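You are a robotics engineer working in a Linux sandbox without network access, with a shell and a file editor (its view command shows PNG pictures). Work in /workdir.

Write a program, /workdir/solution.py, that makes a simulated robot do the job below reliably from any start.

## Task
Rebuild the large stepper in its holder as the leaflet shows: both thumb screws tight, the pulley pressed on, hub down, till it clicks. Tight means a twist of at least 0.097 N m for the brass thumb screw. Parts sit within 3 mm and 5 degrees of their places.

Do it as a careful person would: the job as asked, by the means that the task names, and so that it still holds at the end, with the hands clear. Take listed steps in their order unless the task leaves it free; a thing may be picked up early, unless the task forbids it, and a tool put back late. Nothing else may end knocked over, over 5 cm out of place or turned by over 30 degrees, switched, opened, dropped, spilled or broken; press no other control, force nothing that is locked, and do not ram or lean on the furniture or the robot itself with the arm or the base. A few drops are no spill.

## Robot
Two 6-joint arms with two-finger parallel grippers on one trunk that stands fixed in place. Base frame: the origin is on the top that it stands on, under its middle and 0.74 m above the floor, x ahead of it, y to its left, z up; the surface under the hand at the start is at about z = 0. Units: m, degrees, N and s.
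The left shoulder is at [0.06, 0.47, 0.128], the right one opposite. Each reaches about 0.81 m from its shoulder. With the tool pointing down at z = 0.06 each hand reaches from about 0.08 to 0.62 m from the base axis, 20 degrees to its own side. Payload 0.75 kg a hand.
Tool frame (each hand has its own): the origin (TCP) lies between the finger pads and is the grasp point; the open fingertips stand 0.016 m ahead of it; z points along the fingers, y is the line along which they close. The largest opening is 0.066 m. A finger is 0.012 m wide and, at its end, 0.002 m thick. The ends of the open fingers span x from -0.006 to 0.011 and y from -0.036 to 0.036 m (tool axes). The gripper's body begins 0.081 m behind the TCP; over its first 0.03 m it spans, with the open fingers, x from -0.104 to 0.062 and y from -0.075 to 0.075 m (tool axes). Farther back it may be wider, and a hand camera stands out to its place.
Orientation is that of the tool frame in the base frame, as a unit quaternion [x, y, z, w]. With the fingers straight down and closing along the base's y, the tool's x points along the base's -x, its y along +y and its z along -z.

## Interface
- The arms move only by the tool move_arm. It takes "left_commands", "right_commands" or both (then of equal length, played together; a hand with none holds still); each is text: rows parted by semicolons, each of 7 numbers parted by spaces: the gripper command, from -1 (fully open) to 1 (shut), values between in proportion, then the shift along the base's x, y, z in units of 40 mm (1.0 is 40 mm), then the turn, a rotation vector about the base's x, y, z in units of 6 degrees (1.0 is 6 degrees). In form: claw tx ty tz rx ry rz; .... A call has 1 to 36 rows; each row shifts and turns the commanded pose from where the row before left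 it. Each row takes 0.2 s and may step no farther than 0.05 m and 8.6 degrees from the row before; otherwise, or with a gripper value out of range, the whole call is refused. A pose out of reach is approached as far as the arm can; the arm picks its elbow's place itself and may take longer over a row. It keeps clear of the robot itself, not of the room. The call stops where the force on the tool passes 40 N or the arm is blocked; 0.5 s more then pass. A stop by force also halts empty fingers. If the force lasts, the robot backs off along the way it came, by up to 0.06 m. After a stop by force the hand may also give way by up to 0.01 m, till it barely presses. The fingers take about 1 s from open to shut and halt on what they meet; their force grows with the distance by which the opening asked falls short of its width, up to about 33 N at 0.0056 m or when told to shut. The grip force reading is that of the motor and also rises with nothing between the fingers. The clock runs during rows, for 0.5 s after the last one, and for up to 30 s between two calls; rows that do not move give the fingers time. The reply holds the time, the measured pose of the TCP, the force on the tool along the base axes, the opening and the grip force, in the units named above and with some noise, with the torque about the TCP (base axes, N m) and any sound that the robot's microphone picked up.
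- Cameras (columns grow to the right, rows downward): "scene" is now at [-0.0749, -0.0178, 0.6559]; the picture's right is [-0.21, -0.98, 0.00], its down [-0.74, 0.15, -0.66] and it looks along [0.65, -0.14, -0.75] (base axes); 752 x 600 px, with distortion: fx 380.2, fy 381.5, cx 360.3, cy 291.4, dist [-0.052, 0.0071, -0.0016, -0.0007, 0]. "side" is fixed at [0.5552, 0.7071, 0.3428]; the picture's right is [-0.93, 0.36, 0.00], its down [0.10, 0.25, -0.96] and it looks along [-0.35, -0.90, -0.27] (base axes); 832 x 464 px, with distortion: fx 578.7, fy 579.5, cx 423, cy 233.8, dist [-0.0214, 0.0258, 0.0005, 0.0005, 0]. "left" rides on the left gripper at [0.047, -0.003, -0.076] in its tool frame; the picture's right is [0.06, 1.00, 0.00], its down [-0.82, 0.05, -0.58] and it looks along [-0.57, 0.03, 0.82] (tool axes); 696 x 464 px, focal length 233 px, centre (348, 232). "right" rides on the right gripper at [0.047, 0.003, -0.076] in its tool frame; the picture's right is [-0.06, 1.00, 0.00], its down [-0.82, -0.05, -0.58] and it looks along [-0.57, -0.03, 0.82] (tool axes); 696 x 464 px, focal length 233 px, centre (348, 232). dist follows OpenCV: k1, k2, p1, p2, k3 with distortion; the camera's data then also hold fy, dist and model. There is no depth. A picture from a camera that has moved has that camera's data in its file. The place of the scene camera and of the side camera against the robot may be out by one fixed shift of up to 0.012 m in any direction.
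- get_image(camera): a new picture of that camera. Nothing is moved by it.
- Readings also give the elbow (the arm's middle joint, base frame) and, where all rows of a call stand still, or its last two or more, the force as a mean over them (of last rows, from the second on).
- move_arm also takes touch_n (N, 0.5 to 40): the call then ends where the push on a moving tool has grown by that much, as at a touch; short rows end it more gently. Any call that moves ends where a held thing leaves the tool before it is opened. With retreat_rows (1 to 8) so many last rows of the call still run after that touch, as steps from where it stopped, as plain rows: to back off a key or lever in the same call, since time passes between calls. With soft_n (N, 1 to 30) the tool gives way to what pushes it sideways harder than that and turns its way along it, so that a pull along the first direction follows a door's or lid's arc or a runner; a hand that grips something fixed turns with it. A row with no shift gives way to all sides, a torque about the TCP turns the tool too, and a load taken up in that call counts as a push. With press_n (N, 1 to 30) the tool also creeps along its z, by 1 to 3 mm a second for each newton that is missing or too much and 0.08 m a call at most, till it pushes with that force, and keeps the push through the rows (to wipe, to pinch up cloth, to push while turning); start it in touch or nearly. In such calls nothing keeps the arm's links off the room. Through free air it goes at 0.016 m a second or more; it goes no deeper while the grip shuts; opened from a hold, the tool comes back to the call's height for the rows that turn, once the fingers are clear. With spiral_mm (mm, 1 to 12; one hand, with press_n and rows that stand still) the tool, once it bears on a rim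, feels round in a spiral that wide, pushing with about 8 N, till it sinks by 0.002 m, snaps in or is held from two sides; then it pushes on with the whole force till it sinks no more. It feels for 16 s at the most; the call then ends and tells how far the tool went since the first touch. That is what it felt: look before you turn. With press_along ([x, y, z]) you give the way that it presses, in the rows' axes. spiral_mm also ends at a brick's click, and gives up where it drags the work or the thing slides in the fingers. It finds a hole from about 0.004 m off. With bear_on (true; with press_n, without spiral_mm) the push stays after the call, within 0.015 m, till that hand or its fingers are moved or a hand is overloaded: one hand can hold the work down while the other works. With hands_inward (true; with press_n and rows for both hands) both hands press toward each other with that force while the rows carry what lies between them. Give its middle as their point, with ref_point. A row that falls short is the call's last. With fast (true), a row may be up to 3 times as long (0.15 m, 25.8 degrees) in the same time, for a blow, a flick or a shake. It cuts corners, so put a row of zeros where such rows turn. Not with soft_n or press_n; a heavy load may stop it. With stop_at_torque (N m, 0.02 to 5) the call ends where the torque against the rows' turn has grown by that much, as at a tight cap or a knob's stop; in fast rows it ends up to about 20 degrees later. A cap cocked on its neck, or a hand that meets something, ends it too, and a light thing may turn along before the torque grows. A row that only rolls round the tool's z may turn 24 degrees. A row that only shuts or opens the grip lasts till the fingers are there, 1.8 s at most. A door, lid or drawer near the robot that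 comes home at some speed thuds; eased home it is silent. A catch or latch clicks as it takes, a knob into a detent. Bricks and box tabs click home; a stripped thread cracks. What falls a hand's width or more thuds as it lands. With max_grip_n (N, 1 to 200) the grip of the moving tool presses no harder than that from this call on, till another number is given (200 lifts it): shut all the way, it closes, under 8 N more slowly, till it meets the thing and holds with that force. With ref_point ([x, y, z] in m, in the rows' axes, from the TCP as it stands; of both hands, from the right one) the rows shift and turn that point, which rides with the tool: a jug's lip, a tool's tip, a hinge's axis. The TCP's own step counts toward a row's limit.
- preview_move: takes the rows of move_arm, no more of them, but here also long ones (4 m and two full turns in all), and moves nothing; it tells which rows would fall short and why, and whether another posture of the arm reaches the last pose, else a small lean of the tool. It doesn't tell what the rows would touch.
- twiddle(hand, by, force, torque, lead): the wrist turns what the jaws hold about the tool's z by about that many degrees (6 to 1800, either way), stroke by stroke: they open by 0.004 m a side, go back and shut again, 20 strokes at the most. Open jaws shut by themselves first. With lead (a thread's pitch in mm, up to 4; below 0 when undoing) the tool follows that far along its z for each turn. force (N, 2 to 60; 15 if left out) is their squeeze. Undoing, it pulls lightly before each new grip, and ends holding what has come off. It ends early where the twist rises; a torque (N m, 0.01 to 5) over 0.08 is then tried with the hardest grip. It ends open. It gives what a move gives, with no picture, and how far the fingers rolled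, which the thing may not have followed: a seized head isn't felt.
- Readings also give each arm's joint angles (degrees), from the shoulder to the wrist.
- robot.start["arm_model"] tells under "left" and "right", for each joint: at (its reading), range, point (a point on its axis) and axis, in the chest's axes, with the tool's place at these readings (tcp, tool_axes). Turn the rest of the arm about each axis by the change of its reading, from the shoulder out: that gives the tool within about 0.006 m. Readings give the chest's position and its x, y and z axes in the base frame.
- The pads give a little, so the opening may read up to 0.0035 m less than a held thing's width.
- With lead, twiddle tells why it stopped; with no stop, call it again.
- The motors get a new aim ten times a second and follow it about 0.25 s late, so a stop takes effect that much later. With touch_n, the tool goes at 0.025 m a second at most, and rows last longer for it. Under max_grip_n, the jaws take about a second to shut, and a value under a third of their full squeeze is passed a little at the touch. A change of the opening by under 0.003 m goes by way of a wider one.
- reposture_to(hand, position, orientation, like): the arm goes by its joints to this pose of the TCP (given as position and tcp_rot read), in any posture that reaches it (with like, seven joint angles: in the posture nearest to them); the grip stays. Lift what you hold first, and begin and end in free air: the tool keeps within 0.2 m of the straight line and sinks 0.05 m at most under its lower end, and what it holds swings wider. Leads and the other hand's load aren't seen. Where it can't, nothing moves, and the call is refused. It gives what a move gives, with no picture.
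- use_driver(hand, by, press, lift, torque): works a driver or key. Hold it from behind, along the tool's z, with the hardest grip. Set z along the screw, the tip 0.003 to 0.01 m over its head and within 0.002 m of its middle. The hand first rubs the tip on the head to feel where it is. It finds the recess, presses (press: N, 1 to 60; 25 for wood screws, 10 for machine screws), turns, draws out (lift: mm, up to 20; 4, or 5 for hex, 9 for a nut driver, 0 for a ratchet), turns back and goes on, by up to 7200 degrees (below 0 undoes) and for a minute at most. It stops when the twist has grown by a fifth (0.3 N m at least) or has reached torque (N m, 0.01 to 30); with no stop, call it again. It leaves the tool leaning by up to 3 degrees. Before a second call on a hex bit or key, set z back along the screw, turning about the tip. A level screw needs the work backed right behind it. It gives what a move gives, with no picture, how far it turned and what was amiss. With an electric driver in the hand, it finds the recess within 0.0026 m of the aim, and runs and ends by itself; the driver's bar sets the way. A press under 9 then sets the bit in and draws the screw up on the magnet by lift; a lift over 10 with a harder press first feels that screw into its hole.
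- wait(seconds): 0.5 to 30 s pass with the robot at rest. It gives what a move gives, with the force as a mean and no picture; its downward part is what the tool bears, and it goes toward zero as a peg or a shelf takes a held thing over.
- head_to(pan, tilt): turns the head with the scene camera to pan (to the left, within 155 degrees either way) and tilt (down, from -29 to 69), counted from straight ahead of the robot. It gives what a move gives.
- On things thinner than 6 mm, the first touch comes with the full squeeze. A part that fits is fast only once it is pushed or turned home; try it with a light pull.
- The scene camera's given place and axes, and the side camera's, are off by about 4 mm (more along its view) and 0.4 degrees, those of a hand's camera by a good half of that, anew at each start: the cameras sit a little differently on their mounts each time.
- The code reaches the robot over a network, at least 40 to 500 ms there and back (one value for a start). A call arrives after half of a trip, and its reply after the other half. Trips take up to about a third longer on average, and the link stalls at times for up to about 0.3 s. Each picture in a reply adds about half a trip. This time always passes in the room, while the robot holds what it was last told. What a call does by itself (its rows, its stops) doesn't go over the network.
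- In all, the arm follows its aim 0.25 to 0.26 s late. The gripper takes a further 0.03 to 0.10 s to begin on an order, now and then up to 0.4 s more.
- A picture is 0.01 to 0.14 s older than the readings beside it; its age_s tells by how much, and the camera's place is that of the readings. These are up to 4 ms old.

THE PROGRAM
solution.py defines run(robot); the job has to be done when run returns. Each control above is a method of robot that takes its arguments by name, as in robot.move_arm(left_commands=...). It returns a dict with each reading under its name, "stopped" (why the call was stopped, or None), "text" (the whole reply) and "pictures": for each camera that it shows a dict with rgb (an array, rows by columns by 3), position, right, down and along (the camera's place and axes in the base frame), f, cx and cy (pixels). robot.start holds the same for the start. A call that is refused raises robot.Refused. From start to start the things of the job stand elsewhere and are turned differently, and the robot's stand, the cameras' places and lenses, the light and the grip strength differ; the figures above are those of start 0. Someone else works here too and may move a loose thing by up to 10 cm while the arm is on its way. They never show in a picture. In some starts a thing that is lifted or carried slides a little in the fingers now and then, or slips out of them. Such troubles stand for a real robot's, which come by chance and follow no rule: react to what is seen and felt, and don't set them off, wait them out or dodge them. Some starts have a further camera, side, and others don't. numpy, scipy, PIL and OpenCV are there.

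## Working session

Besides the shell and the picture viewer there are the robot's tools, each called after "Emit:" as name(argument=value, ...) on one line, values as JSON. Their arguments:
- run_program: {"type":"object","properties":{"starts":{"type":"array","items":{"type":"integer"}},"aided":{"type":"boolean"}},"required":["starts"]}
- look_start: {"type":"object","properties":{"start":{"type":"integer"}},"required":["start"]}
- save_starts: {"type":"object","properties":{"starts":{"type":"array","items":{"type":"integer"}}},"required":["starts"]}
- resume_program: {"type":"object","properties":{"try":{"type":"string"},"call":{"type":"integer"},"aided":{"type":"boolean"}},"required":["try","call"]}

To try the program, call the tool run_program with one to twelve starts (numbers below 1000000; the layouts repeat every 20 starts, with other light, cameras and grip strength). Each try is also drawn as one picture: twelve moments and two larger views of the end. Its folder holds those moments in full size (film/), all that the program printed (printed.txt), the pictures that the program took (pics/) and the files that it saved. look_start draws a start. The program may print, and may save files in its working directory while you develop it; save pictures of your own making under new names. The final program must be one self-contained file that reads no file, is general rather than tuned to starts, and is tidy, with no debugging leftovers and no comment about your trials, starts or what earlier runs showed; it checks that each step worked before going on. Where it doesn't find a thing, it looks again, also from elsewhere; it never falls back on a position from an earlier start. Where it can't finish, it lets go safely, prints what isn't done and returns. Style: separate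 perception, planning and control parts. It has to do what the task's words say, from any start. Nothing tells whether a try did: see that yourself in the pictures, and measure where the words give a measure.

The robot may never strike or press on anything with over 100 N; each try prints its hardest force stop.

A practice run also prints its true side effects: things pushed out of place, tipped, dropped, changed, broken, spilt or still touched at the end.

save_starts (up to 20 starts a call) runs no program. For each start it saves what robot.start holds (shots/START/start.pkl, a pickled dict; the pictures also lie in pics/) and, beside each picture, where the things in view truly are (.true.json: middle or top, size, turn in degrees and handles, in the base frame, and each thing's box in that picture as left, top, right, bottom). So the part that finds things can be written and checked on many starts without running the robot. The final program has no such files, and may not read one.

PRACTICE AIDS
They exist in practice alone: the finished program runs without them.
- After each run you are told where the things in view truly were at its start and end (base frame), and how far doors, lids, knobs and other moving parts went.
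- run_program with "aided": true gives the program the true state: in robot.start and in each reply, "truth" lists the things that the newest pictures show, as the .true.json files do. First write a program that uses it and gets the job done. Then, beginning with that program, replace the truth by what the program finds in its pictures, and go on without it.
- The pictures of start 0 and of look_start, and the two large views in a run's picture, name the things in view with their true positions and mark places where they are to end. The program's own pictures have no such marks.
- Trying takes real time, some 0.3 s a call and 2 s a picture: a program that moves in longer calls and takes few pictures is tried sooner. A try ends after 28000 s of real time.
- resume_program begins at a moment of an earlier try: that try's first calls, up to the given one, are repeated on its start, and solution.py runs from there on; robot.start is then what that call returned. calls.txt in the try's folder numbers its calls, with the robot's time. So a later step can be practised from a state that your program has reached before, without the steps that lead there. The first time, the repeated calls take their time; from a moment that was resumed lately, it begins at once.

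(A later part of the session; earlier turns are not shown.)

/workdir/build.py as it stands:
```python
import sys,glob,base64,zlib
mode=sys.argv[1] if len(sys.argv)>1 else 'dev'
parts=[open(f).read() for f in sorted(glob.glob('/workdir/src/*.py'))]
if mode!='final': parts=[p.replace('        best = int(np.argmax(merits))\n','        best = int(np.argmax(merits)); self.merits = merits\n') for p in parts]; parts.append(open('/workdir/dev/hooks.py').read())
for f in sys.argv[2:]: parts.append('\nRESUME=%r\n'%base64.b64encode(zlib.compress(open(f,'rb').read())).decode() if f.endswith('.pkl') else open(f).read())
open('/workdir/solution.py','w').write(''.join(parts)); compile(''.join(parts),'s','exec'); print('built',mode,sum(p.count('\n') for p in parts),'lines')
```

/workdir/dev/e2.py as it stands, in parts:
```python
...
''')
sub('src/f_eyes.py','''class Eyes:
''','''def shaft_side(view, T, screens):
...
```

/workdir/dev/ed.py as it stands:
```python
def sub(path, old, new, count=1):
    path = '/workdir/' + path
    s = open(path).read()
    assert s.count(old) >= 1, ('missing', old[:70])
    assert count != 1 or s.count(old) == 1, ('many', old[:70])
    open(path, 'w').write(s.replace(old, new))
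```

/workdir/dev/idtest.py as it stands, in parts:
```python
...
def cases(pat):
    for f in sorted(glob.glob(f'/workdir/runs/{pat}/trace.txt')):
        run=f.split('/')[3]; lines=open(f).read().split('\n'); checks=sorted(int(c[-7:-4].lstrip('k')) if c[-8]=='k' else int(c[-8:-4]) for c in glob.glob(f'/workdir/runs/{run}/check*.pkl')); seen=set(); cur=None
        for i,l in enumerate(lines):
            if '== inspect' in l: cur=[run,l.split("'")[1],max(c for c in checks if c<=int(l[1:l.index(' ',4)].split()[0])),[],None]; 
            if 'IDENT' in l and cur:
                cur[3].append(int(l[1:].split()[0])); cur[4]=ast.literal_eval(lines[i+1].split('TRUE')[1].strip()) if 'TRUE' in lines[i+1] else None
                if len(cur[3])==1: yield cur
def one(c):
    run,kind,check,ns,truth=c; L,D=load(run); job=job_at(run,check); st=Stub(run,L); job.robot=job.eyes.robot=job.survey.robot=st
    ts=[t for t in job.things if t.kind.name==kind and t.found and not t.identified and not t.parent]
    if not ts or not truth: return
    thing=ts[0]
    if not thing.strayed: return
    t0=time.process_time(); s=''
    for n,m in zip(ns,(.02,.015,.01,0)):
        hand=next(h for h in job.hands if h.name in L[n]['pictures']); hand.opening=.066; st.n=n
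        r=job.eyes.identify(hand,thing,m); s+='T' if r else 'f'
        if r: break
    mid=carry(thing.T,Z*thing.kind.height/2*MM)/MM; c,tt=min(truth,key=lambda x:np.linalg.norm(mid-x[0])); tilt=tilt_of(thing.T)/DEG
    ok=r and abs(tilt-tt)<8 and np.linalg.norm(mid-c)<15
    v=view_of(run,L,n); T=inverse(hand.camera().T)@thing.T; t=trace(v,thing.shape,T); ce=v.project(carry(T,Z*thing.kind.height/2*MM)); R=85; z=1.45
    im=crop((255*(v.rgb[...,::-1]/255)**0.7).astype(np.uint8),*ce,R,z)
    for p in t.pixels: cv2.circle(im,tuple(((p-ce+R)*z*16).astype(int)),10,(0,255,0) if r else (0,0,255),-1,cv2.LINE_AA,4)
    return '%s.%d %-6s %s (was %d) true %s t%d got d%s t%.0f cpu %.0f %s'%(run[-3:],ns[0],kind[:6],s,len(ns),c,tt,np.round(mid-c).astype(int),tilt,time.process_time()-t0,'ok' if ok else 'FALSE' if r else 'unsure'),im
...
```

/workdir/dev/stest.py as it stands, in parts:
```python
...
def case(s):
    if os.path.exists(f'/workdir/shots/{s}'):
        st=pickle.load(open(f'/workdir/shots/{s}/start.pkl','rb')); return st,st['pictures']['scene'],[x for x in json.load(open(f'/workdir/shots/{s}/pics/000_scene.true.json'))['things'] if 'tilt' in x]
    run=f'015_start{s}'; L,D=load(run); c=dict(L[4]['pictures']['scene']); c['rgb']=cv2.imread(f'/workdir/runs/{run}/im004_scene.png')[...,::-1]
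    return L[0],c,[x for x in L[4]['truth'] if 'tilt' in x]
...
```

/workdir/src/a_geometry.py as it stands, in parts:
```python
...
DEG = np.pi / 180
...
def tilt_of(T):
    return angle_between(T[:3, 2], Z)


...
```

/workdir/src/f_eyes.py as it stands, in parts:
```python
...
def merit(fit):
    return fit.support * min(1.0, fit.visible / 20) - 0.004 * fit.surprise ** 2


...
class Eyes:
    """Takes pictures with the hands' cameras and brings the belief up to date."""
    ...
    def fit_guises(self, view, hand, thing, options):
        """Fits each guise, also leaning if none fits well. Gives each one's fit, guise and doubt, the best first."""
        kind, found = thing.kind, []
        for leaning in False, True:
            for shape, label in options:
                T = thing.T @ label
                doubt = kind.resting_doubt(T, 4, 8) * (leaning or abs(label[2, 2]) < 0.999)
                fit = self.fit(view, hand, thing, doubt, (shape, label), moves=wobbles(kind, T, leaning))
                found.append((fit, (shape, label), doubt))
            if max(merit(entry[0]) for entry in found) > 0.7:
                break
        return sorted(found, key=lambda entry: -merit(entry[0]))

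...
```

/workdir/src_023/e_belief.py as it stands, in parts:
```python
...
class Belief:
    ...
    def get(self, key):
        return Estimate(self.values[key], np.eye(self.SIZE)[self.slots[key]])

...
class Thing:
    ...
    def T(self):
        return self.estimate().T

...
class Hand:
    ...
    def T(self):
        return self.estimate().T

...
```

View /workdir/v/a.png

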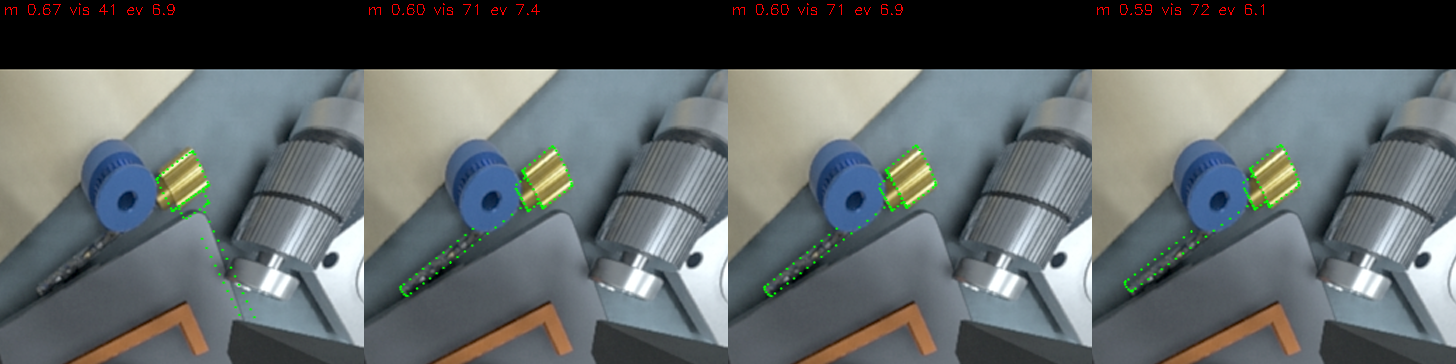

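```bash
cd /workdir/dev && python - <<'E'
from ed import sub
sub('src/f_eyes.py','''        return sorted(found, key=lambda entry: -merit(entry[0]))''','''        return sorted(found, key=lambda entry: -(merit if kind.symmetry else evidence)(entry[0]))''')
s=open('idtest.py').read().replace("    if not thing.strayed: return\n","    if not thing.strayed and not os.environ.get('ALL'): return\n"); open('idtest.py','w').write(s)
E
ALL=1 python idtest.py '024_*' pulley rotor screw > /tmp/o.txt; grep -c ok /tmp/o.txt; grep -v 'ok$' /tmp/o.txt; python droptest.py pulley rotor thumb | tail -12;  python stest.py $(ls ../runs | grep 015_ | sed 's/015_start//') | grep '!!' | cut -c1-200
```

```text
77
506.214 thumb  T (was 1) true [410.0, -188.0, 16.0] t102 got d[ 2  1 -7] t86 cpu 1 FALSE
508.61 rotor  f (was 1) true [324.0, -257.0, 43.0] t0 got d[ 18 -17 -24] t96 cpu 2 unsure
519.110 rotor  ffff (was 4) true [341.0, 31.0, 86.0] t64 got d[-22  21  25] t0 cpu 3 unsure
441.3 pulley true [523 133   9] t  0 | seen d[-13   5   5] t  0 g1 | False d[-13   5   5] t  0 [] cpu 1+1 unsure
442.3 pulley true [179 192   9] t  0 | seen d[-4  3  5] t  0 g0 | False d[-4  3  5] t  0 [] cpu 1+0 unsure
446.3 pulley true [ 390 -108    9] t180 | seen d[1 1 5] t  0 g2 | False d[1 1 5] t  0 [] cpu 1+1 unsure
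448.3 pulley true [ 364 -119   18] t  0 | seen d[-4 -3 -4] t  0 g0 | False d[-4 -3 -4] t  0 [] cpu 2+1 unsure
449.2 pulley true [474 213  11] t 90 | seen d[-3  3  3] t  0 g3 | False d[-3  3  3] t  0 [] cpu 2+1 unsure
446.4 rotor  true [420 -38  55] t  0 | NOT FOUND
448.4 rotor  true [393  41  75] t  0 | seen d[ 31   2 -28] t  0 g3 | False d[ 31   2 -28] t  0 [] cpu 2+3 unsure
454.4 rotor  true [244  -5  15] t101 | seen d[35  6  5] t 91 g3 | False d[35  6  5] t 91 [] cpu 2+3 unsure
444.3 thumb  true [359  34  19] t 90 | seen d[-41  25  25] t  0 g2 WRONG PLACE
454.5 thumb  true [316 -25   5] t 85 | seen d[-5  1  4] t 84 g2 | False d[-5  1  4] t 84 [] cpu 1+3 unsure
Counter({2: 17, 1: 8, 0: 2})
211 off5 | ho 0.84/0.19 | re 0.90/0.65 | st 0.76/0.24 G[(31, 16), (20, -75)] | ro 0.61/0.39 e2 y15!! | fr 0.92/0.34 | th 0.84/0.00 | th 0.76/0.00 | pu 0.80/0.00 3s
```

```bash
cd /workdir/dev && cat > t1.py <<'E'
from idtest import *
import os; os.environ['ALL']='1'
f0=Eyes.fit_guises
def f(*a):
    r=f0(*a); print([('%.2f/%d/%d'%(merit(x),x.visible,tilt_of(a[3].T@l)/DEG)) for x,(s,l),_ in r]); return r
Eyes.fit_guises=f
for c in list(cases('024_start508')):
    if c[3][0]==61: r=one(c); print(r[0]); cv2.imwrite('/workdir/v/a.png',r[1])
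E
python t1.py; grep -n "SURVEY rotor\|IDENT rotor" ../runs/024_start508/trace.txt | head -4
```

```text
['0.54/88/1', '0.52/85/1', '0.35/119/95', '0.34/116/91', '0.33/115/91', '0.32/142/95']
508.61 rotor  f (was 1) true [324.0, -257.0, 43.0] t0 got d[ 18 -17 -24] t96 cpu 2 unsure
13:[  4    8] SURVEY rotor [ 331. -271.   20.] tilt 96 yaw -33 score 0.54 guises 2
136:[ 61  129] IDENT rotor True True [ 319. -262.   29.] tilt 4 yaw -0 
```

```bash
cd /workdir && python build.py dev && cp -r src src_025
```

```text
built dev 2477 lines
```

Emit:
run_program(starts=[600,601,602,603,604,605,606,607,608,609,610,611])

```text
start 600: the program ran to its end; ended at 824 s after 494 calls; force stops 0; side effects: none; picture: runs/025_start600/film.png
truly, at the start (base frame, m): motor holder middle [0.42, 0.038, 0.009], turned -176.0 degrees; rear end cap middle [0.292, 0.219, 0.018], turned -18.0 degrees; wound stator middle [0.415, 0.257, 0.029], turned 68.0 degrees; toothed rotor middle [0.314, -0.292, 0.016], turned 3.0 degrees; front end cap middle [0.302, 0.048, 0.01], turned -6.0 degrees; brass thumb screw middle [0.423, -0.189, 0.049], turned -87.0 degrees; brass thumb screw middle [0.363, -0.192, 0.049], turned -87.0 degrees; blue belt pulley middle [0.273, -0.02, 0.009], turned -55.0 degrees; large stepper parts board middle [0.356, -0.14, 0.022], turned -87.0 degrees; large stepper parts board middle [0.391, 0.224, 0.005], turned -77.0 degrees; large stepper leaflet middle [0.63, 0.05, 0.133], turned -90.0 degrees
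truly, at the end (base frame, m): motor holder middle [0.42, 0.038, 0.009], turned -176.0 degrees; rear end cap middle [0.42, 0.042, 0.021], turned -177.0 degrees; wound stator middle [0.42, 0.038, 0.048], turned 3.0 degrees; toothed rotor middle [0.42, 0.038, 0.064], turned -111.0 degrees; front end cap middle [0.42, 0.038, 0.076], turned 3.0 degrees; brass thumb screw middle [0.44, 0.061, 0.061], turned -73.0 degrees; brass thumb screw middle [0.4, 0.015, 0.061], turned -92.0 degrees; blue belt pulley middle [0.42, 0.038, 0.097], turned -36.0 degrees; large stepper parts board middle [0.391, 0.224, 0.005], turned -77.0 degrees; large stepper parts board middle [0.355, -0.141, 0.022], turned -88.0 degrees; orange t-shirt middle [0.353, 0.593, 0.048], its own corners (two of the hem, then the upper outer ends) [[0.447, 0.601, 0.008], [0.342, 0.573, 0.006], [0.433, 0.722, 0.016], [0.422, 0.533, 0.005]], the middle of its top edge [0.242, 0.625, 0.009], 12% lying open; white laundry basket middle [0.455, 0.615, 0.043], turned -90.0 degrees; large stepper leaflet middle [0.63, 0.05, 0.133], turned -90.0 degrees
END left 0 twists [0.126, 0.124] calls 495 robot 824 s real 1643 s cpu 49 s

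start 601: the program ran to its end; ended at 613 s after 448 calls; force stops 0; side effects: none; picture: runs/025_start601/film.png
truly, at the start (base frame, m): motor holder middle [0.312, 0.061, 0.009], turned 86.0 degrees; rear end cap middle [0.437, 0.263, 0.018], turned -108.0 degrees; wound stator middle [0.444, 0.177, 0.029], turned 173.0 degrees; toothed rotor middle [0.487, 0.031, 0.043], turned -172.0 degrees; front end cap middle [0.255, -0.222, 0.019], turned -155.0 degrees; brass thumb screw middle [0.4, -0.211, 0.049], turned -97.0 degrees; brass thumb screw middle [0.34, -0.204, 0.049], turned -97.0 degrees; blue belt pulley middle [0.418, 0.088, 0.009], turned -172.0 degrees; large stepper parts board middle [0.341, -0.152, 0.022], turned -97.0 degrees; large stepper parts board middle [0.37, 0.246, 0.005], turned -99.0 degrees; large stepper leaflet middle [0.63, 0.05, 0.133], turned -90.0 degrees
truly, at the end (base frame, m): motor holder middle [0.312, 0.061, 0.009], turned 86.0 degrees; rear end cap middle [0.316, 0.061, 0.021], turned 86.0 degrees; wound stator middle [0.312, 0.062, 0.048], turned 87.0 degrees; toothed rotor middle [0.312, 0.062, 0.064], turned 170.0 degrees; front end cap middle [0.312, 0.062, 0.076], turned -94.0 degrees; brass thumb screw middle [0.332, 0.039, 0.061], turned -89.0 degrees; brass thumb screw middle [0.292, 0.085, 0.061], turned -96.0 degrees; blue belt pulley middle [0.312, 0.062, 0.097], turned 124.0 degrees; large stepper parts board middle [0.37, 0.246, 0.005], turned -99.0 degrees; large stepper parts board middle [0.341, -0.152, 0.022], turned -97.0 degrees; orange t-shirt middle [0.353, 0.593, 0.048], its own corners (two of the hem, then the upper outer ends) [[0.447, 0.601, 0.008], [0.342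, 0.573, 0.006], [0.433, 0.722, 0.016], [0.422, 0.533, 0.005]], the middle of its top edge [0.242, 0.625, 0.009], 12% lying open; white laundry basket middle [0.455, 0.615, 0.043], turned -90.0 degrees; large stepper leaflet middle [0.63, 0.05, 0.133], turned -90.0 degrees; green t-shirt middle [0.561, 0.621, 0.05], its own corners (two of the hem, then the upper outer ends) [[0.463, 0.664, 0.006], [0.495, 0.646, 0.005], [0.464, 0.581, 0.034], [0.465, 0.596, 0.008]], the middle of its top edge [0.62, 0.6, 0.082], 13% lying open
END left 0 twists [0.156, 0.139] calls 449 robot 613 s real 1177 s cpu 48 s

start 602: the program ran to its end; ended at 604 s after 431 calls; force stops 0; side effects: none; picture: runs/025_start602/film.png
truly, at the start (base frame, m): motor holder middle [0.278, 0.045, 0.009], turned 160.0 degrees; rear end cap middle [0.476, 0.255, 0.015], turned 92.0 degrees; wound stator middle [0.195, 0.273, 0.02], turned -12.0 degrees; toothed rotor middle [0.259, -0.166, 0.052], turned 153.0 degrees; front end cap middle [0.263, -0.081, 0.019], turned -80.0 degrees; brass thumb screw middle [0.42, -0.182, 0.049], turned -90.0 degrees; brass thumb screw middle [0.36, -0.182, 0.049], turned -90.0 degrees; blue belt pulley middle [0.36, -0.116, 0.018], turned 53.0 degrees; large stepper parts board middle [0.355, -0.13, 0.022], turned -90.0 degrees; large stepper parts board middle [0.355, 0.23, 0.005], turned -90.0 degrees; large stepper leaflet middle [0.591, -0.03, 0.133], turned -95.0 degrees
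truly, at the end (base frame, m): motor holder middle [0.278, 0.045, 0.009], turned 160.0 degrees; rear end cap middle [0.279, 0.049, 0.021], turned 160.0 degrees; wound stator middle [0.278, 0.046, 0.048], turned -20.0 degrees; toothed rotor middle [0.278, 0.046, 0.064], turned 163.0 degrees; front end cap middle [0.278, 0.045, 0.076], turned -20.0 degrees; brass thumb screw middle [0.25, 0.033, 0.061], turned -127.0 degrees; brass thumb screw middle [0.305, 0.058, 0.061], turned -113.0 degrees; blue belt pulley middle [0.278, 0.046, 0.097], turned 48.0 degrees; large stepper parts board middle [0.355, 0.23, 0.005], turned -90.0 degrees; large stepper parts board middle [0.355, -0.131, 0.022], turned -90.0 degrees; orange t-shirt middle [0.353, 0.593, 0.048], its own corners (two of the hem, then the upper outer ends) [[0.447, 0.601, 0.008], [0.342, 0.573, 0.006], [0.433, 0.722, 0.016], [0.422, 0.533, 0.005]], the middle of its top edge [0.242, 0.625, 0.009], 12% lying open; white laundry basket middle [0.455, 0.615, 0.043], turned -90.0 degrees; large stepper leaflet middle [0.591, -0.03, 0.133], turned -95.0 degrees; green t-shirt middle [0.561, 0.621, 0.05], its own corners (two of the hem, then the upper outer ends) [[0.463, 0.664, 0.006], [0.495, 0.646, 0.005], [0.464, 0.581, 0.034], [0.465, 0.596, 0.008]], the middle of its top edge [0.62, 0.6, 0.082], 13% lying open
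END left 0 twists [0.191, 0.163] calls 432 robot 604 s real 1172 s cpu 43 s

start 603: the program ran to its end; ended at 717 s after 457 calls; force stops 0; side effects: none; picture: runs/025_start603/film.png
truly, at the start (base frame, m): motor holder middle [0.377, 0.053, 0.009], turned -91.0 degrees; rear end cap middle [0.318, 0.315, 0.018], turned 111.0 degrees; wound stator middle [0.141, 0.109, 0.02], turned 94.0 degrees; toothed rotor middle [0.379, 0.164, 0.052], turned -94.0 degrees; front end cap middle [0.517, -0.25, 0.01], turned -132.0 degrees; brass thumb screw middle [0.4, -0.215, 0.049], turned -94.0 degrees; brass thumb screw middle [0.34, -0.211, 0.049], turned -94.0 degrees; blue belt pulley middle [0.482, 0.082, 0.009], turned -35.0 degrees; large stepper parts board middle [0.339, -0.159, 0.022], turned -94.0 degrees; large stepper parts board middle [0.355, 0.23, 0.005], turned -90.0 degrees; large stepper leaflet middle [0.63, 0.05, 0.133], turned -90.0 degrees
truly, at the end (base frame, m): motor holder middle [0.377, 0.053, 0.009], turned -91.0 degrees; rear end cap middle [0.373, 0.053, 0.021], turned -92.0 degrees; wound stator middle [0.377, 0.053, 0.048], turned 88.0 degrees; toothed rotor middle [0.377, 0.053, 0.064], turned -111.0 degrees; front end cap middle [0.376, 0.053, 0.076], turned -92.0 degrees; brass thumb screw middle [0.356, 0.075, 0.061], turned -140.0 degrees; brass thumb screw middle [0.397, 0.031, 0.061], turned -177.0 degrees; blue belt pulley middle [0.377, 0.053, 0.097], turned 9.0 degrees; large stepper parts board middle [0.355, 0.23, 0.005], turned -90.0 degrees; large stepper parts board middle [0.338, -0.158, 0.022], turned -94.0 degrees; orange t-shirt middle [0.353, 0.593, 0.048], its own corners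 (two of the hem, then the upper outer ends) [[0.447, 0.601, 0.008], [0.342, 0.573, 0.006], [0.433, 0.722, 0.016], [0.422, 0.533, 0.005]], the middle of its top edge [0.242, 0.625, 0.009], 12% lying open; white laundry basket middle [0.455, 0.615, 0.043], turned -90.0 degrees; large stepper leaflet middle [0.63, 0.05, 0.133], turned -90.0 degrees; green t-shirt middle [0.561, 0.621, 0.05], its own corners (two of the hem, then the upper outer ends) [[0.463, 0.664, 0.006], [0.495, 0.646, 0.005], [0.464, 0.581, 0.034], [0.465, 0.596, 0.008]], the middle of its top edge [0.62, 0.6, 0.082], 13% lying open
END left 0 twists [0.163, 0.162] calls 458 robot 717 s real 1353 s cpu 46 s

start 604: the program ran to its end; ended at 607 s after 474 calls; force stops 0; side effects: none; picture: runs/025_start604/film.png
truly, at the start (base frame, m): motor holder middle [0.377, 0.051, 0.009], turned -95.0 degrees; rear end cap middle [0.267, 0.093, 0.009], turned -175.0 degrees; wound stator middle [0.436, 0.324, 0.028], turned -47.0 degrees; toothed rotor middle [0.305, 0.242, 0.052], turned -176.0 degrees; front end cap middle [0.305, -0.093, 0.019], turned -66.0 degrees; brass thumb screw middle [0.444, -0.202, 0.049], turned -100.0 degrees; brass thumb screw middle [0.385, -0.191, 0.049], turned -100.0 degrees; blue belt pulley middle [0.24, -0.019, 0.009], turned -149.0 degrees; large stepper parts board middle [0.353, 0.239, 0.005], turned -94.0 degrees; large stepper parts board middle [0.39, -0.139, 0.022], turned -100.0 degrees; large stepper leaflet middle [0.625, 0.025, 0.133], turned -90.0 degrees
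truly, at the end (base frame, m): motor holder middle [0.377, 0.051, 0.009], turned -95.0 degrees; rear end cap middle [0.374, 0.051, 0.021], turned -96.0 degrees; wound stator middle [0.377, 0.051, 0.048], turned -96.0 degrees; toothed rotor middle [0.377, 0.051, 0.064], turned 164.0 degrees; front end cap middle [0.377, 0.051, 0.076], turned -96.0 degrees; brass thumb screw middle [0.358, 0.075, 0.061], turned -102.0 degrees; brass thumb screw middle [0.396, 0.027, 0.061], turned -107.0 degrees; blue belt pulley middle [0.377, 0.051, 0.097], turned -124.0 degrees; large stepper parts board middle [0.353, 0.239, 0.005], turned -94.0 degrees; large stepper parts board middle [0.389, -0.14, 0.022], turned -101.0 degrees; orange t-shirt middle [0.353, 0.593, 0.048], its own corners (two of the hem, then the upper outer ends) [[0.447, 0.601, 0.008], [0.342, 0.573, 0.006], [0.433, 0.722, 0.016], [0.422, 0.533, 0.005]], the middle of its top edge [0.242, 0.625, 0.009], 12% lying open; white laundry basket middle [0.455, 0.615, 0.043], turned -90.0 degrees; large stepper leaflet middle [0.625, 0.025, 0.133], turned -90.0 degrees
END left 0 twists [0.119, 0.129] calls 475 robot 606 s real 1252 s cpu 43 s

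start 605: the program ran to its end; ended at 811 s after 493 calls; force stops 0; side effects: none; picture: runs/025_start605/film.png
truly, at the start (base frame, m): motor holder middle [0.406, -0.058, 0.009], turned -94.0 degrees; rear end cap middle [0.242, 0.056, 0.016], turned 125.0 degrees; wound stator middle [0.381, 0.207, 0.029], turned 118.0 degrees; toothed rotor middle [0.177, -0.025, 0.043], turned 122.0 degrees; front end cap middle [0.168, -0.209, 0.01], turned -136.0 degrees; brass thumb screw middle [0.437, -0.292, 0.049], turned -87.0 degrees; brass thumb screw middle [0.377, -0.295, 0.049], turned -87.0 degrees; blue belt pulley middle [0.312, -0.267, 0.018], turned 72.0 degrees; large stepper parts board middle [0.37, -0.244, 0.022], turned -87.0 degrees; large stepper parts board middle [0.353, 0.131, 0.005], turned -86.0 degrees; large stepper leaflet middle [0.625, -0.019, 0.133], turned -90.0 degrees
truly, at the end (base frame, m): motor holder middle [0.406, -0.058, 0.009], turned -94.0 degrees; rear end cap middle [0.402, -0.058, 0.021], turned -94.0 degrees; wound stator middle [0.406, -0.058, 0.048], turned -95.0 degrees; front end cap middle [0.406, -0.058, 0.076], turned -94.0 degrees; brass thumb screw middle [0.426, -0.081, 0.061], turned -76.0 degrees; brass thumb screw middle [0.386, -0.035, 0.061], turned -121.0 degrees; blue belt pulley middle [0.406, -0.058, 0.097], turned 108.0 degrees; large stepper parts board middle [0.369, -0.244, 0.022], turned -87.0 degrees; orange t-shirt middle [0.353, 0.492, 0.048], its own corners (two of the hem, then the upper outer ends) [[0.447, 0.501, 0.008], [0.343, 0.473, 0.006], [0.434, 0.621, 0.016], [0.422, 0.433, 0.005]], the middle of its top edge [0.243, 0.525, 0.009], 12% lying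 open; large stepper parts board middle [0.353, 0.131, 0.005], turned -86.0 degrees; white laundry basket middle [0.455, 0.515, 0.043], turned -90.0 degrees; green t-shirt middle [0.561, 0.521, 0.05], its own corners (two of the hem, then the upper outer ends) [[0.463, 0.564, 0.006], [0.495, 0.545, 0.005], [0.464, 0.481, 0.034], [0.465, 0.496, 0.008]], the middle of its top edge [0.62, 0.5, 0.082], 13% lying open; large stepper leaflet middle [0.625, -0.019, 0.133], turned -90.0 degrees
END left 0 twists [0.14, 0.137] calls 494 robot 811 s real 1571 s cpu 46 s

start 606: the program ran to its end; ended at 602 s after 464 calls; force stops 0; side effects: none; picture: runs/025_start606/film.png
truly, at the start (base frame, m): motor holder middle [0.419, -0.038, 0.009], turned -4.0 degrees; rear end cap middle [0.267, 0.201, 0.018], turned -117.0 degrees; wound stator middle [0.435, 0.147, 0.029], turned 107.0 degrees; toothed rotor middle [0.223, -0.026, 0.043], turned -42.0 degrees; front end cap middle [0.154, -0.244, 0.01], turned 123.0 degrees; brass thumb screw middle [0.425, -0.306, 0.049], turned -91.0 degrees; brass thumb screw middle [0.365, -0.305, 0.049], turned -91.0 degrees; blue belt pulley middle [0.231, -0.288, 0.009], turned -71.0 degrees; large stepper parts board middle [0.338, 0.144, 0.005], turned -90.0 degrees; large stepper parts board middle [0.361, -0.253, 0.022], turned -91.0 degrees; large stepper leaflet middle [0.612, -0.103, 0.133], turned -89.0 degrees
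truly, at the end (base frame, m): motor holder middle [0.419, -0.038, 0.009], turned -4.0 degrees; rear end cap middle [0.419, -0.042, 0.021], turned -5.0 degrees; wound stator middle [0.419, -0.039, 0.048], turned -5.0 degrees; toothed rotor middle [0.42, -0.038, 0.064], turned -59.0 degrees; front end cap middle [0.419, -0.038, 0.076], turned 175.0 degrees; brass thumb screw middle [0.396, -0.058, 0.061], turned -117.0 degrees; brass thumb screw middle [0.443, -0.019, 0.061], turned -97.0 degrees; blue belt pulley middle [0.42, -0.038, 0.097], turned 0.0 degrees; large stepper parts board middle [0.36, -0.254, 0.022], turned -91.0 degrees; orange t-shirt middle [0.353, 0.492, 0.048], its own corners (two of the hem, then the upper outer ends) [[0.447, 0.501, 0.008], [0.343, 0.473, 0.006], [0.434, 0.621, 0.016], [0.422, 0.433, 0.005]], the middle of its top edge [0.243, 0.525, 0.009], 12% lying open; large stepper parts board middle [0.338, 0.144, 0.005], turned -90.0 degrees; white laundry basket middle [0.455, 0.515, 0.043], turned -90.0 degrees; large stepper leaflet middle [0.612, -0.103, 0.133], turned -89.0 degrees; green t-shirt middle [0.561, 0.521, 0.05], its own corners (two of the hem, then the upper outer ends) [[0.463, 0.564, 0.006], [0.495, 0.545, 0.005], [0.464, 0.481, 0.034], [0.465, 0.496, 0.008]], the middle of its top edge [0.62, 0.5, 0.082], 13% lying open
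END left 0 twists [0.188, 0.201] calls 465 robot 602 s real 1200 s cpu 46 s

start 607: the program ran to its end; ended at 832 s after 490 calls; force stops 0; side effects: none; picture: runs/025_start607/film.png
truly, at the start (base frame, m): motor holder middle [0.44, 0.049, 0.009], turned 80.0 degrees; rear end cap middle [0.268, 0.235, 0.018], turned 133.0 degrees; wound stator middle [0.459, 0.206, 0.027], turned -34.0 degrees; toothed rotor middle [0.261, 0.085, 0.043], turned 3.0 degrees; front end cap middle [0.205, -0.136, 0.01], turned 99.0 degrees; brass thumb screw middle [0.444, -0.215, 0.049], turned -94.0 degrees; brass thumb screw middle [0.385, -0.21, 0.049], turned -94.0 degrees; blue belt pulley middle [0.238, -0.208, 0.009], turned 123.0 degrees; large stepper parts board middle [0.349, 0.241, 0.005], turned -99.0 degrees; large stepper parts board middle [0.383, -0.158, 0.022], turned -94.0 degrees; large stepper leaflet middle [0.623, 0.034, 0.133], turned -91.0 degrees
truly, at the end (base frame, m): motor holder middle [0.44, 0.049, 0.009], turned 79.0 degrees; rear end cap middle [0.444, 0.048, 0.021], turned 79.0 degrees; wound stator middle [0.44, 0.049, 0.048], turned -101.0 degrees; toothed rotor middle [0.44, 0.049, 0.064], turned 6.0 degrees; front end cap middle [0.44, 0.049, 0.076], turned 79.0 degrees; brass thumb screw middle [0.457, 0.024, 0.061], turned -57.0 degrees; brass thumb screw middle [0.423, 0.074, 0.061], turned -67.0 degrees; blue belt pulley middle [0.44, 0.049, 0.098], turned -174.0 degrees; large stepper parts board middle [0.349, 0.241, 0.005], turned -99.0 degrees; large stepper parts board middle [0.383, -0.159, 0.022], turned -95.0 degrees; orange t-shirt middle [0.353, 0.593, 0.048], its own corners (two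 of the hem, then the upper outer ends) [[0.447, 0.601, 0.008], [0.342, 0.573, 0.006], [0.433, 0.722, 0.016], [0.422, 0.533, 0.005]], the middle of its top edge [0.242, 0.625, 0.009], 12% lying open; white laundry basket middle [0.455, 0.615, 0.043], turned -90.0 degrees; large stepper leaflet middle [0.623, 0.034, 0.133], turned -91.0 degrees; green t-shirt middle [0.561, 0.621, 0.05], its own corners (two of the hem, then the upper outer ends) [[0.463, 0.664, 0.006], [0.495, 0.646, 0.005], [0.464, 0.581, 0.034], [0.465, 0.596, 0.008]], the middle of its top edge [0.62, 0.6, 0.082], 13% lying open
Trouble: the pulley doesn't go in
END left 0 twists [0.132, 0.162] calls 491 robot 831 s real 1553 s cpu 55 s

start 608: the program ran to its end; ended at 887 s after 654 calls; force stops 0; side effects: none; picture: runs/025_start608/film.png
truly, at the start (base frame, m): motor holder middle [0.392, 0.042, 0.009], turned -86.0 degrees; rear end cap middle [0.228, 0.01, 0.009], turned -179.0 degrees; wound stator middle [0.421, 0.256, 0.029], turned -114.0 degrees; toothed rotor middle [0.324, -0.257, 0.043], turned 86.0 degrees; front end cap middle [0.473, -0.285, 0.01], turned 56.0 degrees; brass thumb screw middle [0.42, -0.182, 0.049], turned -90.0 degrees; brass thumb screw middle [0.36, -0.182, 0.049], turned -90.0 degrees; blue belt pulley middle [0.449, -0.099, 0.018], turned -133.0 degrees; large stepper parts board middle [0.34, 0.225, 0.005], turned -82.0 degrees; large stepper parts board middle [0.355, -0.13, 0.022], turned -90.0 degrees; large stepper leaflet middle [0.619, 0.091, 0.133], turned -94.0 degrees
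truly, at the end (base frame, m): motor holder middle [0.392, 0.042, 0.009], turned -86.0 degrees; rear end cap middle [0.388, 0.042, 0.021], turned -86.0 degrees; wound stator middle [0.392, 0.043, 0.048], turned -85.0 degrees; toothed rotor middle [0.392, 0.043, 0.064], turned 149.0 degrees; front end cap middle [0.392, 0.042, 0.076], turned -86.0 degrees; brass thumb screw middle [0.369, 0.062, 0.061], turned -62.0 degrees; brass thumb screw middle [0.415, 0.022, 0.061], turned -143.0 degrees; blue belt pulley middle [0.392, 0.043, 0.097], turned -128.0 degrees; large stepper parts board middle [0.34, 0.225, 0.005], turned -82.0 degrees; large stepper parts board middle [0.355, -0.13, 0.022], turned -90.0 degrees; orange t-shirt middle [0.353, 0.593, 0.048], its own corners (two of the hem, then the upper outer ends) [[0.447, 0.601, 0.008], [0.342, 0.573, 0.006], [0.433, 0.722, 0.016], [0.422, 0.533, 0.005]], the middle of its top edge [0.242, 0.625, 0.009], 12% lying open; large stepper leaflet middle [0.619, 0.091, 0.133], turned -94.0 degrees; white laundry basket middle [0.455, 0.615, 0.043], turned -90.0 degrees; green t-shirt middle [0.561, 0.621, 0.05], its own corners (two of the hem, then the upper outer ends) [[0.463, 0.664, 0.006], [0.495, 0.646, 0.005], [0.464, 0.581, 0.034], [0.465, 0.596, 0.008]], the middle of its top edge [0.62, 0.6, 0.082], 13% lying open
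Trouble: the left arm was stopped: stopped in row 32 (left hand): the held thing left the tool; the commanded pose is now the measured one
Trouble: the front end cap isn't where it should be
Trouble: the thumb screw isn't where it should be
Trouble: the thumb screw has left its place
Trouble: the thumb screw doesn't go into the stator
END left 0 twists [0.124, 0.128] calls 655 robot 887 s real 1868 s cpu 83 s

start 609: the program ran to its end; ended at 614 s after 461 calls; force stops 0; side effects: none; picture: runs/025_start609/film.png
truly, at the start (base frame, m): motor holder middle [0.36, 0.046, 0.009], turned 23.0 degrees; rear end cap middle [0.4, 0.325, 0.018], turned -174.0 degrees; wound stator middle [0.209, 0.09, 0.02], turned -95.0 degrees; toothed rotor middle [0.236, -0.153, 0.043], turned -173.0 degrees; front end cap middle [0.463, -0.304, 0.01], turned -126.0 degrees; brass thumb screw middle [0.42, -0.182, 0.049], turned -90.0 degrees; brass thumb screw middle [0.36, -0.182, 0.049], turned -90.0 degrees; blue belt pulley middle [0.275, 0.175, 0.018], turned -177.0 degrees; large stepper leaflet middle [0.579, 0.071, 0.133], turned -91.0 degrees; large stepper parts board middle [0.355, -0.13, 0.022], turned -90.0 degrees; large stepper parts board middle [0.341, 0.256, 0.005], turned -82.0 degrees
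truly, at the end (base frame, m): motor holder middle [0.36, 0.046, 0.009], turned 23.0 degrees; rear end cap middle [0.361, 0.043, 0.021], turned 22.0 degrees; wound stator middle [0.36, 0.046, 0.048], turned -158.0 degrees; toothed rotor middle [0.36, 0.046, 0.064], turned -135.0 degrees; front end cap middle [0.36, 0.046, 0.076], turned -158.0 degrees; brass thumb screw middle [0.348, 0.018, 0.061], turned -119.0 degrees; brass thumb screw middle [0.372, 0.074, 0.061], turned -92.0 degrees; blue belt pulley middle [0.36, 0.046, 0.097], turned 161.0 degrees; large stepper parts board middle [0.34, 0.256, 0.005], turned -82.0 degrees; large stepper parts board middle [0.355, -0.13, 0.022], turned -90.0 degrees; orange t-shirt middle [0.353, 0.592, 0.048], its own corners (two of the hem, then the upper outer ends) [[0.447, 0.601, 0.008], [0.343, 0.573, 0.006], [0.434, 0.721, 0.016], [0.422, 0.533, 0.005]], the middle of its top edge [0.243, 0.625, 0.009], 12% lying open; large stepper leaflet middle [0.579, 0.071, 0.133], turned -91.0 degrees; white laundry basket middle [0.455, 0.615, 0.043], turned -90.0 degrees
END left 0 twists [0.178, 0.169] calls 462 robot 614 s real 1201 s cpu 46 s

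start 610: the program ran to its end; ended at 862 s after 513 calls; force stops 0; side effects: none; picture: runs/025_start610/film.png
truly, at the start (base frame, m): motor holder middle [0.269, 0.03, 0.009], turned 2.0 degrees; rear end cap middle [0.199, 0.195, 0.009], turned -149.0 degrees; wound stator middle [0.433, 0.326, 0.029], turned 154.0 degrees; toothed rotor middle [0.179, -0.156, 0.016], turned -90.0 degrees; front end cap middle [0.468, 0.064, 0.01], turned 84.0 degrees; brass thumb screw middle [0.42, -0.183, 0.049], turned -87.0 degrees; brass thumb screw middle [0.36, -0.187, 0.049], turned -87.0 degrees; blue belt pulley middle [0.383, -0.278, 0.009], turned -173.0 degrees; large stepper parts board middle [0.353, -0.135, 0.022], turned -87.0 degrees; large stepper parts board middle [0.351, 0.256, 0.005], turned -78.0 degrees; large stepper leaflet middle [0.627, 0.049, 0.133], turned -88.0 degrees
truly, at the end (base frame, m): motor holder middle [0.269, 0.03, 0.009], turned 2.0 degrees; rear end cap middle [0.269, 0.026, 0.021], turned 1.0 degrees; wound stator middle [0.269, 0.03, 0.048], turned -180.0 degrees; toothed rotor middle [0.269, 0.029, 0.064], turned -16.0 degrees; front end cap middle [0.269, 0.029, 0.076], turned 0.0 degrees; brass thumb screw middle [0.248, 0.008, 0.061], turned -148.0 degrees; brass thumb screw middle [0.29, 0.051, 0.061], turned -118.0 degrees; blue belt pulley middle [0.269, 0.029, 0.097], turned -128.0 degrees; large stepper parts board middle [0.351, 0.256, 0.005], turned -78.0 degrees; large stepper parts board middle [0.352, -0.135, 0.022], turned -87.0 degrees; orange t-shirt middle [0.353, 0.593, 0.048], its own corners (two of the hem, then the upper outer ends) [[0.447, 0.601, 0.008], [0.342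, 0.573, 0.006], [0.433, 0.722, 0.016], [0.422, 0.533, 0.005]], the middle of its top edge [0.242, 0.625, 0.009], 12% lying open; white laundry basket middle [0.455, 0.615, 0.043], turned -90.0 degrees; large stepper leaflet middle [0.627, 0.049, 0.133], turned -88.0 degrees; green t-shirt middle [0.561, 0.621, 0.05], its own corners (two of the hem, then the upper outer ends) [[0.463, 0.664, 0.006], [0.495, 0.646, 0.005], [0.464, 0.581, 0.034], [0.465, 0.596, 0.008]], the middle of its top edge [0.62, 0.6, 0.082], 13% lying open
END left 0 twists [0.144, 0.133] calls 514 robot 862 s real 1640 s cpu 51 s

start 611: the program ran to its end; ended at 678 s after 488 calls; force stops 0; side effects: none; picture: runs/025_start611/film.png
truly, at the start (base frame, m): motor holder middle [0.36, -0.013, 0.009], turned -88.0 degrees; rear end cap middle [0.186, -0.052, 0.009], turned 84.0 degrees; wound stator middle [0.176, 0.044, 0.02], turned -149.0 degrees; toothed rotor middle [0.367, 0.058, 0.023], turned 21.0 degrees; front end cap middle [0.2, -0.225, 0.019], turned -102.0 degrees; brass thumb screw middle [0.354, -0.252, 0.049], turned -88.0 degrees; brass thumb screw middle [0.294, -0.253, 0.049], turned -88.0 degrees; blue belt pulley middle [0.42, -0.216, 0.009], turned -65.0 degrees; large stepper parts board middle [0.3, 0.183, 0.005], turned -90.0 degrees; large stepper parts board middle [0.287, -0.202, 0.022], turned -88.0 degrees; large stepper leaflet middle [0.568, 0.028, 0.133], turned -87.0 degrees
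truly, at the end (base frame, m): motor holder middle [0.36, -0.013, 0.009], turned -88.0 degrees; rear end cap middle [0.356, -0.013, 0.021], turned -88.0 degrees; wound stator middle [0.36, -0.013, 0.048], turned -88.0 degrees; toothed rotor middle [0.36, -0.012, 0.064], turned 31.0 degrees; front end cap middle [0.36, -0.013, 0.076], turned -89.0 degrees; brass thumb screw middle [0.338, 0.008, 0.061], turned -173.0 degrees; brass thumb screw middle [0.382, -0.034, 0.061], turned -137.0 degrees; blue belt pulley middle [0.36, -0.012, 0.097], turned -4.0 degrees; large stepper parts board middle [0.287, -0.202, 0.022], turned -88.0 degrees; large stepper parts board middle [0.301, 0.184, 0.005], turned -90.0 degrees; orange t-shirt middle [0.303, 0.542, 0.048], its own corners (two of the hem, then the upper outer ends) [[0.397, 0.551, 0.008], [0.293, 0.523, 0.006], [0.383, 0.671, 0.016], [0.372, 0.483, 0.005]], the middle of its top edge [0.193, 0.575, 0.008], 12% lying open; white laundry basket middle [0.405, 0.565, 0.043], turned -90.0 degrees; green t-shirt middle [0.511, 0.571, 0.05], its own corners (two of the hem, then the upper outer ends) [[0.413, 0.614, 0.006], [0.445, 0.595, 0.005], [0.414, 0.531, 0.034], [0.415, 0.546, 0.008]], the middle of its top edge [0.57, 0.55, 0.082], 13% lying open; large stepper leaflet middle [0.568, 0.028, 0.133], turned -87.0 degrees
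END left 0 twists [0.161, 0.147] calls 489 robot 678 s real 1285 s cpu 51 s
```

```bash
cd /workdir && grep -n "LOWER\|TROUBLE\|SETTLE\|PICK\|IDENT\|TEXT\|==" runs/025_start607/trace.txt | cut -c1-170 | sed -n '/PICK pulley/,$p' | head -40; echo; grep -n "LOWER thumb\|TROUBLE\|SETTLE\|PICK\|IDENT\|TEXT\|SURVEY" runs/025_start608/trace.txt | cut -c1-150 | sed -n '/PICK thumb/,$p' | head -70
```

```text
863:[417  707] PICK pulley right at [ 232. -206.   -3.] tilt 0 slant 38/38 cost 1.60 [ 79.  13. 128. -46.  57. 131.]
876:[426  726] == set_in ['pulley']
907:[432  738] LOWER pulley to [-0.1 -0.  12.5] got [ 1.4 -0.7 17.8  0.2 -0.6 -0. ]
938:[438  746] LOWER pulley to [-0.6  0.2 12.5] got [ 2.2  0.2 17.8  0.3 -0.6  0. ]
959:[442  750] LOWER pulley to [-1.5 -0.3 12.5] got [ 0.4 -0.2 17.7 -0.3 -0.7 -0. ]
980:[446  756] LOWER pulley to [-1.4  0.6 12.5] got [ 1.2  0.1 17.7 -0.3 -0.8 -0. ]
1011:[452  762] LOWER pulley to [-2.8  0.1 12.5] got [-2.1  1.1 17.8 -0.5 -0.5  0. ]
1042:[458  770] LOWER pulley to [-0.8 -0.6 12.5] got [ 1.5 -1.6 17.1 -0.7 -0.5 -0. ]
1063:[462  775] LOWER pulley to [-2.3  1.6 12.5] got [-0.9  0.1 17.8 -0.3 -0.5  0. ]
1084:[466  780] LOWER pulley to [-2.5 -0.4 12.5] got [-0.4 -1.6 17.8 -0.8 -0.6 -0. ]
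1085:[466  780] TROUBLE the pulley doesn't go in
1086:[466  780] == recover []
1093:[470  790] == install ['pulley']
1094:[470  790] == check_motor []
1104:[472  795] == set_in ['pulley']
1135:[478  805] LOWER pulley to [ 0.  -0.  12.5] got [ 1.4 -1.9 16.4 -1.  -0.4 -0. ]
1146:[480  808] LOWER pulley to [ 0.  -0.1  9.5] got [ 1.6 -1.3 13.3 -0.9 -0.5 -0. ]
1147:[480  808] == press_home ['pulley']
1148:[481  811] TEXT ['heard: snap']
1158:[482  811] LOWER pulley to [ 0. -0. -5.] got [ 2.2 -1.6  0.  -1.1 -0.5 -0. ]
1159:[482  811] == let_go ['pulley']
1171:[486  817] SETTLE pulley [ 1.9 -1.6 -0.3 -1.  -0.7 -0. ]
1172:[486  817] == finish ['holder']
1175:[487  822] == check_motor []
1185:[489  826] == wind_up []

341:[137  243] PICK thumb screw right at [ 355. -184.    7.] tilt 0 slant 30/30 cost 0.83 [ 33.   2. 119.  37.  38. -70.]
398:[158  266] LOWER thumb screw to [ 0.3 -0.5 56. ] got [-0.8  1.  58.2  0.2  0.2  0. ]
407:[160  268] LOWER thumb screw to [ 0.9 -1.3 51. ] got [ 0.1  0.8 54.8  0.5 -0.1 -0. ]
416:[162  270] LOWER thumb screw to [ 1.7 -2.1 50. ] got [ 0.9 -0.3 52.3  0.6 -0.2  0. ]
425:[164  272] LOWER thumb screw to [ 0.5 -0.8 50. ] got [ 0.5 -0.3 51.7  0.4 -0.1  0. ]
434:[166  274] LOWER thumb screw to [ 0.3 -0.8 38. ] got [-0.2 -0.3 40.2  0.2 -0.   0. ]
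443:[168  277] LOWER thumb screw to [ 0. -0. 20.] got [-0.6  0.8 24.1  0.5  0.  -0. ]
452:[170  280] LOWER thumb screw to [ 0.4 -0.6  1. ] got [-0.5 -0.1  4.8  0.5 -0.   0. ]
453:[170  280] SETTLE thumb screw [-0.4 -0.   4.9  0.5  0.1  0. ]
465:[174  284] SETTLE thumb screw [-0.1 -0.2  4.7  0.3 -0.  -0. ]
471:[176  288] IDENT thumb screw True True [ 414. -185.   81.] tilt 0 yaw 0 
472:[176  288] PICK thumb screw right at [ 414. -185.    8.] tilt 0 slant 30/30 cost 0.86 [ 48.  10. 109. -28.  41.  68.]
511:[191  309] LOWER thumb screw to [ 0.1 -0.1 56. ] got [-1.2  0.4 58.   0.2  0.3  0. ]
521:[193  311] LOWER thumb screw to [-0.  -0.3 50.9] got [-0.8  0.2 55.4  0.2  0.3  0. ]
531:[195  313] LOWER thumb screw to [ 0.5 -0.7 38. ] got [-0.2  0.4 41.1  0.4  0.3  0. ]
541:[197  316] LOWER thumb screw to [-0.1  0.3 20. ] got [-1.   0.1 22.5 -0.3  0.1 -0. ]
551:[199  319] LOWER thumb screw to [-0.2  0.   1. ] got [-0.6 -0.4  4.6 -0.4  0.1  0. ]
552:[199  319] SETTLE thumb screw [-0.5 -0.5  4.7 -0.4  0.1 -0. ]
565:[203  324] SETTLE thumb screw [-0.1 -0.1  4.9  0.1 -0.  -0. ]
679:[287  449] TROUBLE the thumb screw isn't where it should be
685:[290  458] SURVEY pulley [ 446. -102.   14.] tilt 0 yaw -0 score 0.81 guises 0
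716:[296  471] TROUBLE the thumb screw has left its place
722:[299  478] SURVEY pulley [ 446. -102.   14.] tilt 0 yaw -0 score 0.81 guises 0
738:[303  487] IDENT thumb screw True True [365.  63. 100.] tilt 2 yaw -87 
739:[303  487] PICK thumb screw left at [365.  61.  27.] tilt 0 slant 10/10 cost 0.11 [-53.  25.  79.   1.  66.  -7.]
784:[322  506] LOWER thumb screw to [-4.7  2.9 56. ] got [-3.   2.7 62.4  0.2  0.3  0. ]
821:[330  514] LOWER thumb screw to [ 2. -1. 56.] got [ 3.7 -1.8 63.2  0.  -0.1 -0. ]
839:[334  518] LOWER thumb screw to [ 0.2 -1.1 56. ] got [ 0.2 -1.3 56.   0.   0.2  0. ]
848:[336  520] LOWER thumb screw to [-1.4 -0.3 51. ] got [-2.3 -0.5 49.8 -0.1  0.6  0. ]
857:[338  521] LOWER thumb screw to [ 4.4 -1.5 50. ] got [-0.7 -0.4 48.3 -0.7  1.8 -0. ]
866:[340  523] LOWER thumb screw to [ 5.5 -2.5 50. ] got [ 0.  -0.8 49.8 -0.3  2.2  0. ]
875:[342  524] LOWER thumb screw to [ 6.1 -2.7 50. ] got [ 0.4 -0.4 49.8 -0.3  2.3  0. ]
884:[344  526] LOWER thumb screw to [ 6.2 -2.8 50. ] got [ 0.3 -0.8 50.2 -0.7  2.3 -0. ]
893:[346  528] LOWER thumb screw to [ 6.3 -2.9 50. ] got [ 1.7  0.1 50.3 -0.   0.7  0. ]
902:[348  530] LOWER thumb screw to [ 6.2 -2.9 50. ] got [ 2.1  0.5 50.5  0.1  0.6  0. ]
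912:[350  532] LOWER thumb screw to [ 6.3 -2.9 50. ] got [ 2.4  0.6 50.7  0.2  0.5  0. ]
922:[352  533] LOWER thumb screw to [ 6.3 -2.9 49.9] got [ 2.3  0.4 50.9  0.1  0.6  0. ]
931:[354  535] LOWER thumb screw to [ 6.3 -3.  49.9] got [ 0.3 -1.1 50.6 -1.6  2.4 -0. ]
940:[356  537] LOWER thumb screw to [ 6.3 -3.  49.9] got [ 1.1  0.2 50.  -0.4  0.9 -0. ]
949:[358  538] LOWER thumb screw to [ 6.  -2.7 49.9] got [ 2.   0.5 50.3 -0.4  0.8  0. ]
958:[360  540] LOWER thumb screw to [ 5.9 -2.8 49.9] got [ 0.5 -0.8 50.4 -1.6  2.  -0. ]
967:[362  542] LOWER thumb screw to [ 6.  -2.7 49.9] got [ 0.9 -0.3 50.2 -1.1  1.1 -0. ]
976:[364  544] LOWER thumb screw to [ 5.9 -2.8 49.9] got [ 0.8 -0.2 50.2 -1.6  1.6  0. ]
985:[366  546] LOWER thumb screw to [ 5.7 -2.5 49.9] got [ 1.4  0.7 50.  -0.5  0.7 -0. ]
994:[368  548] LOWER thumb screw to [ 5.5 -2.5 49.9] got [ 1.4  0.8 50.3 -0.4  0.6  0. ]
995:[368  548] TROUBLE the thumb screw doesn't go into the stator
1002:[372  556] SURVEY pulley [ 447. -107.   14.] tilt 0 yaw -0 score 0.81 guises 0
1059:[384  572] LOWER thumb screw to [-0.1  0.1 56. ] got [ 0.1  0.2 56.1 -0.1  0.1 -0. ]
1068:[386  575] LOWER thumb screw to [ 3.  -0.3 50.8] got [ 0.9  0.  50.5 -0.   0.6 -0. ]
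1077:[388  576] LOWER thumb screw to [ 4.5 -1.9 49.8] got [ 1.1  0.2 48.6 -0.   1.9  0. ]
1086:[390  578] LOWER thumb screw to [ 4.4 -1.9 49.8] got [ 1.5  0.5 50.5  0.3  1.9 -0. ]
1096:[392  580] LOWER thumb screw to [ 4.2 -1.7 49.8] got [ 1.6  0.5 50.6  0.   1.3 -0. ]
1106:[394  582] LOWER thumb screw to [ 4.  -1.6 49.8] got [ 2.   0.4 50.7  0.2  1.  -0. ]
1116:[396  583] LOWER thumb screw to [ 3.7 -1.4 49.8] got [ 1.8  0.2 50.8  0.   0.8  0. ]
1126:[398  585] LOWER thumb screw to [ 3.5 -1.3 49.8] got [ 1.8  0.1 50.7 -0.1  0.5  0. ]
1136:[400  586] LOWER thumb screw to [ 3.3 -1.3 49.8] got [ 1.4 -0.  51.5 -0.   0.7  0. ]
1146:[402  588] LOWER thumb screw to [ 3.1 -1.2 49.8] got [ 1.7  0.2 49.3 -0.1  0.8 -0. ]
1156:[404  590] LOWER thumb screw to [ 2.8 -0.9 49.8] got [ 1.3 -0.  50.8 -0.   0.6 -0. ]
1166:[406  591] LOWER thumb screw to [ 2.4 -0.6 49.8] got [ 1.6  0.1 49.7 -0.2  0.4  0. ]
1175:[408  593] LOWER thumb screw to [ 1.8 -0.4 37.8] got [ 1.2  0.8 37.6 -0.2  0.4  0. ]
1184:[410  596] LOWER thumb screw to [-0.1  0.2 20. ] got [ 0.2 -0.3 18.6 -0.3 -0.  -0. ]
1194:[412  599] LOWER thumb screw to [-0.5  0.1  1. ] got [ 0.6  0.5  3.7  0.  -0.4  0. ]
1195:[412  599] SETTLE thumb screw [ 0.5  0.4  3.8  0.1 -0.5  0. ]
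1208:[416  604] SETTLE thumb screw [-0.   0.1  3.6 -0.1 -0.1 -0. ]
1484:[627  844] IDENT pulley True True [ 444. -105.   17.] tilt 0 yaw 0 
1485:[627  844] PICK pulley right at [ 444. -105.    8.] tilt 0 slant 20/20 cost 1.47 [44. 28. 91.  2. 36.  4.]
1541:[645  869] TEXT ['heard: snap']
1565:[650  874] SETTLE pulley [-1.3  0.9 -0.7 -0.1 -0.3 -0. ]
```

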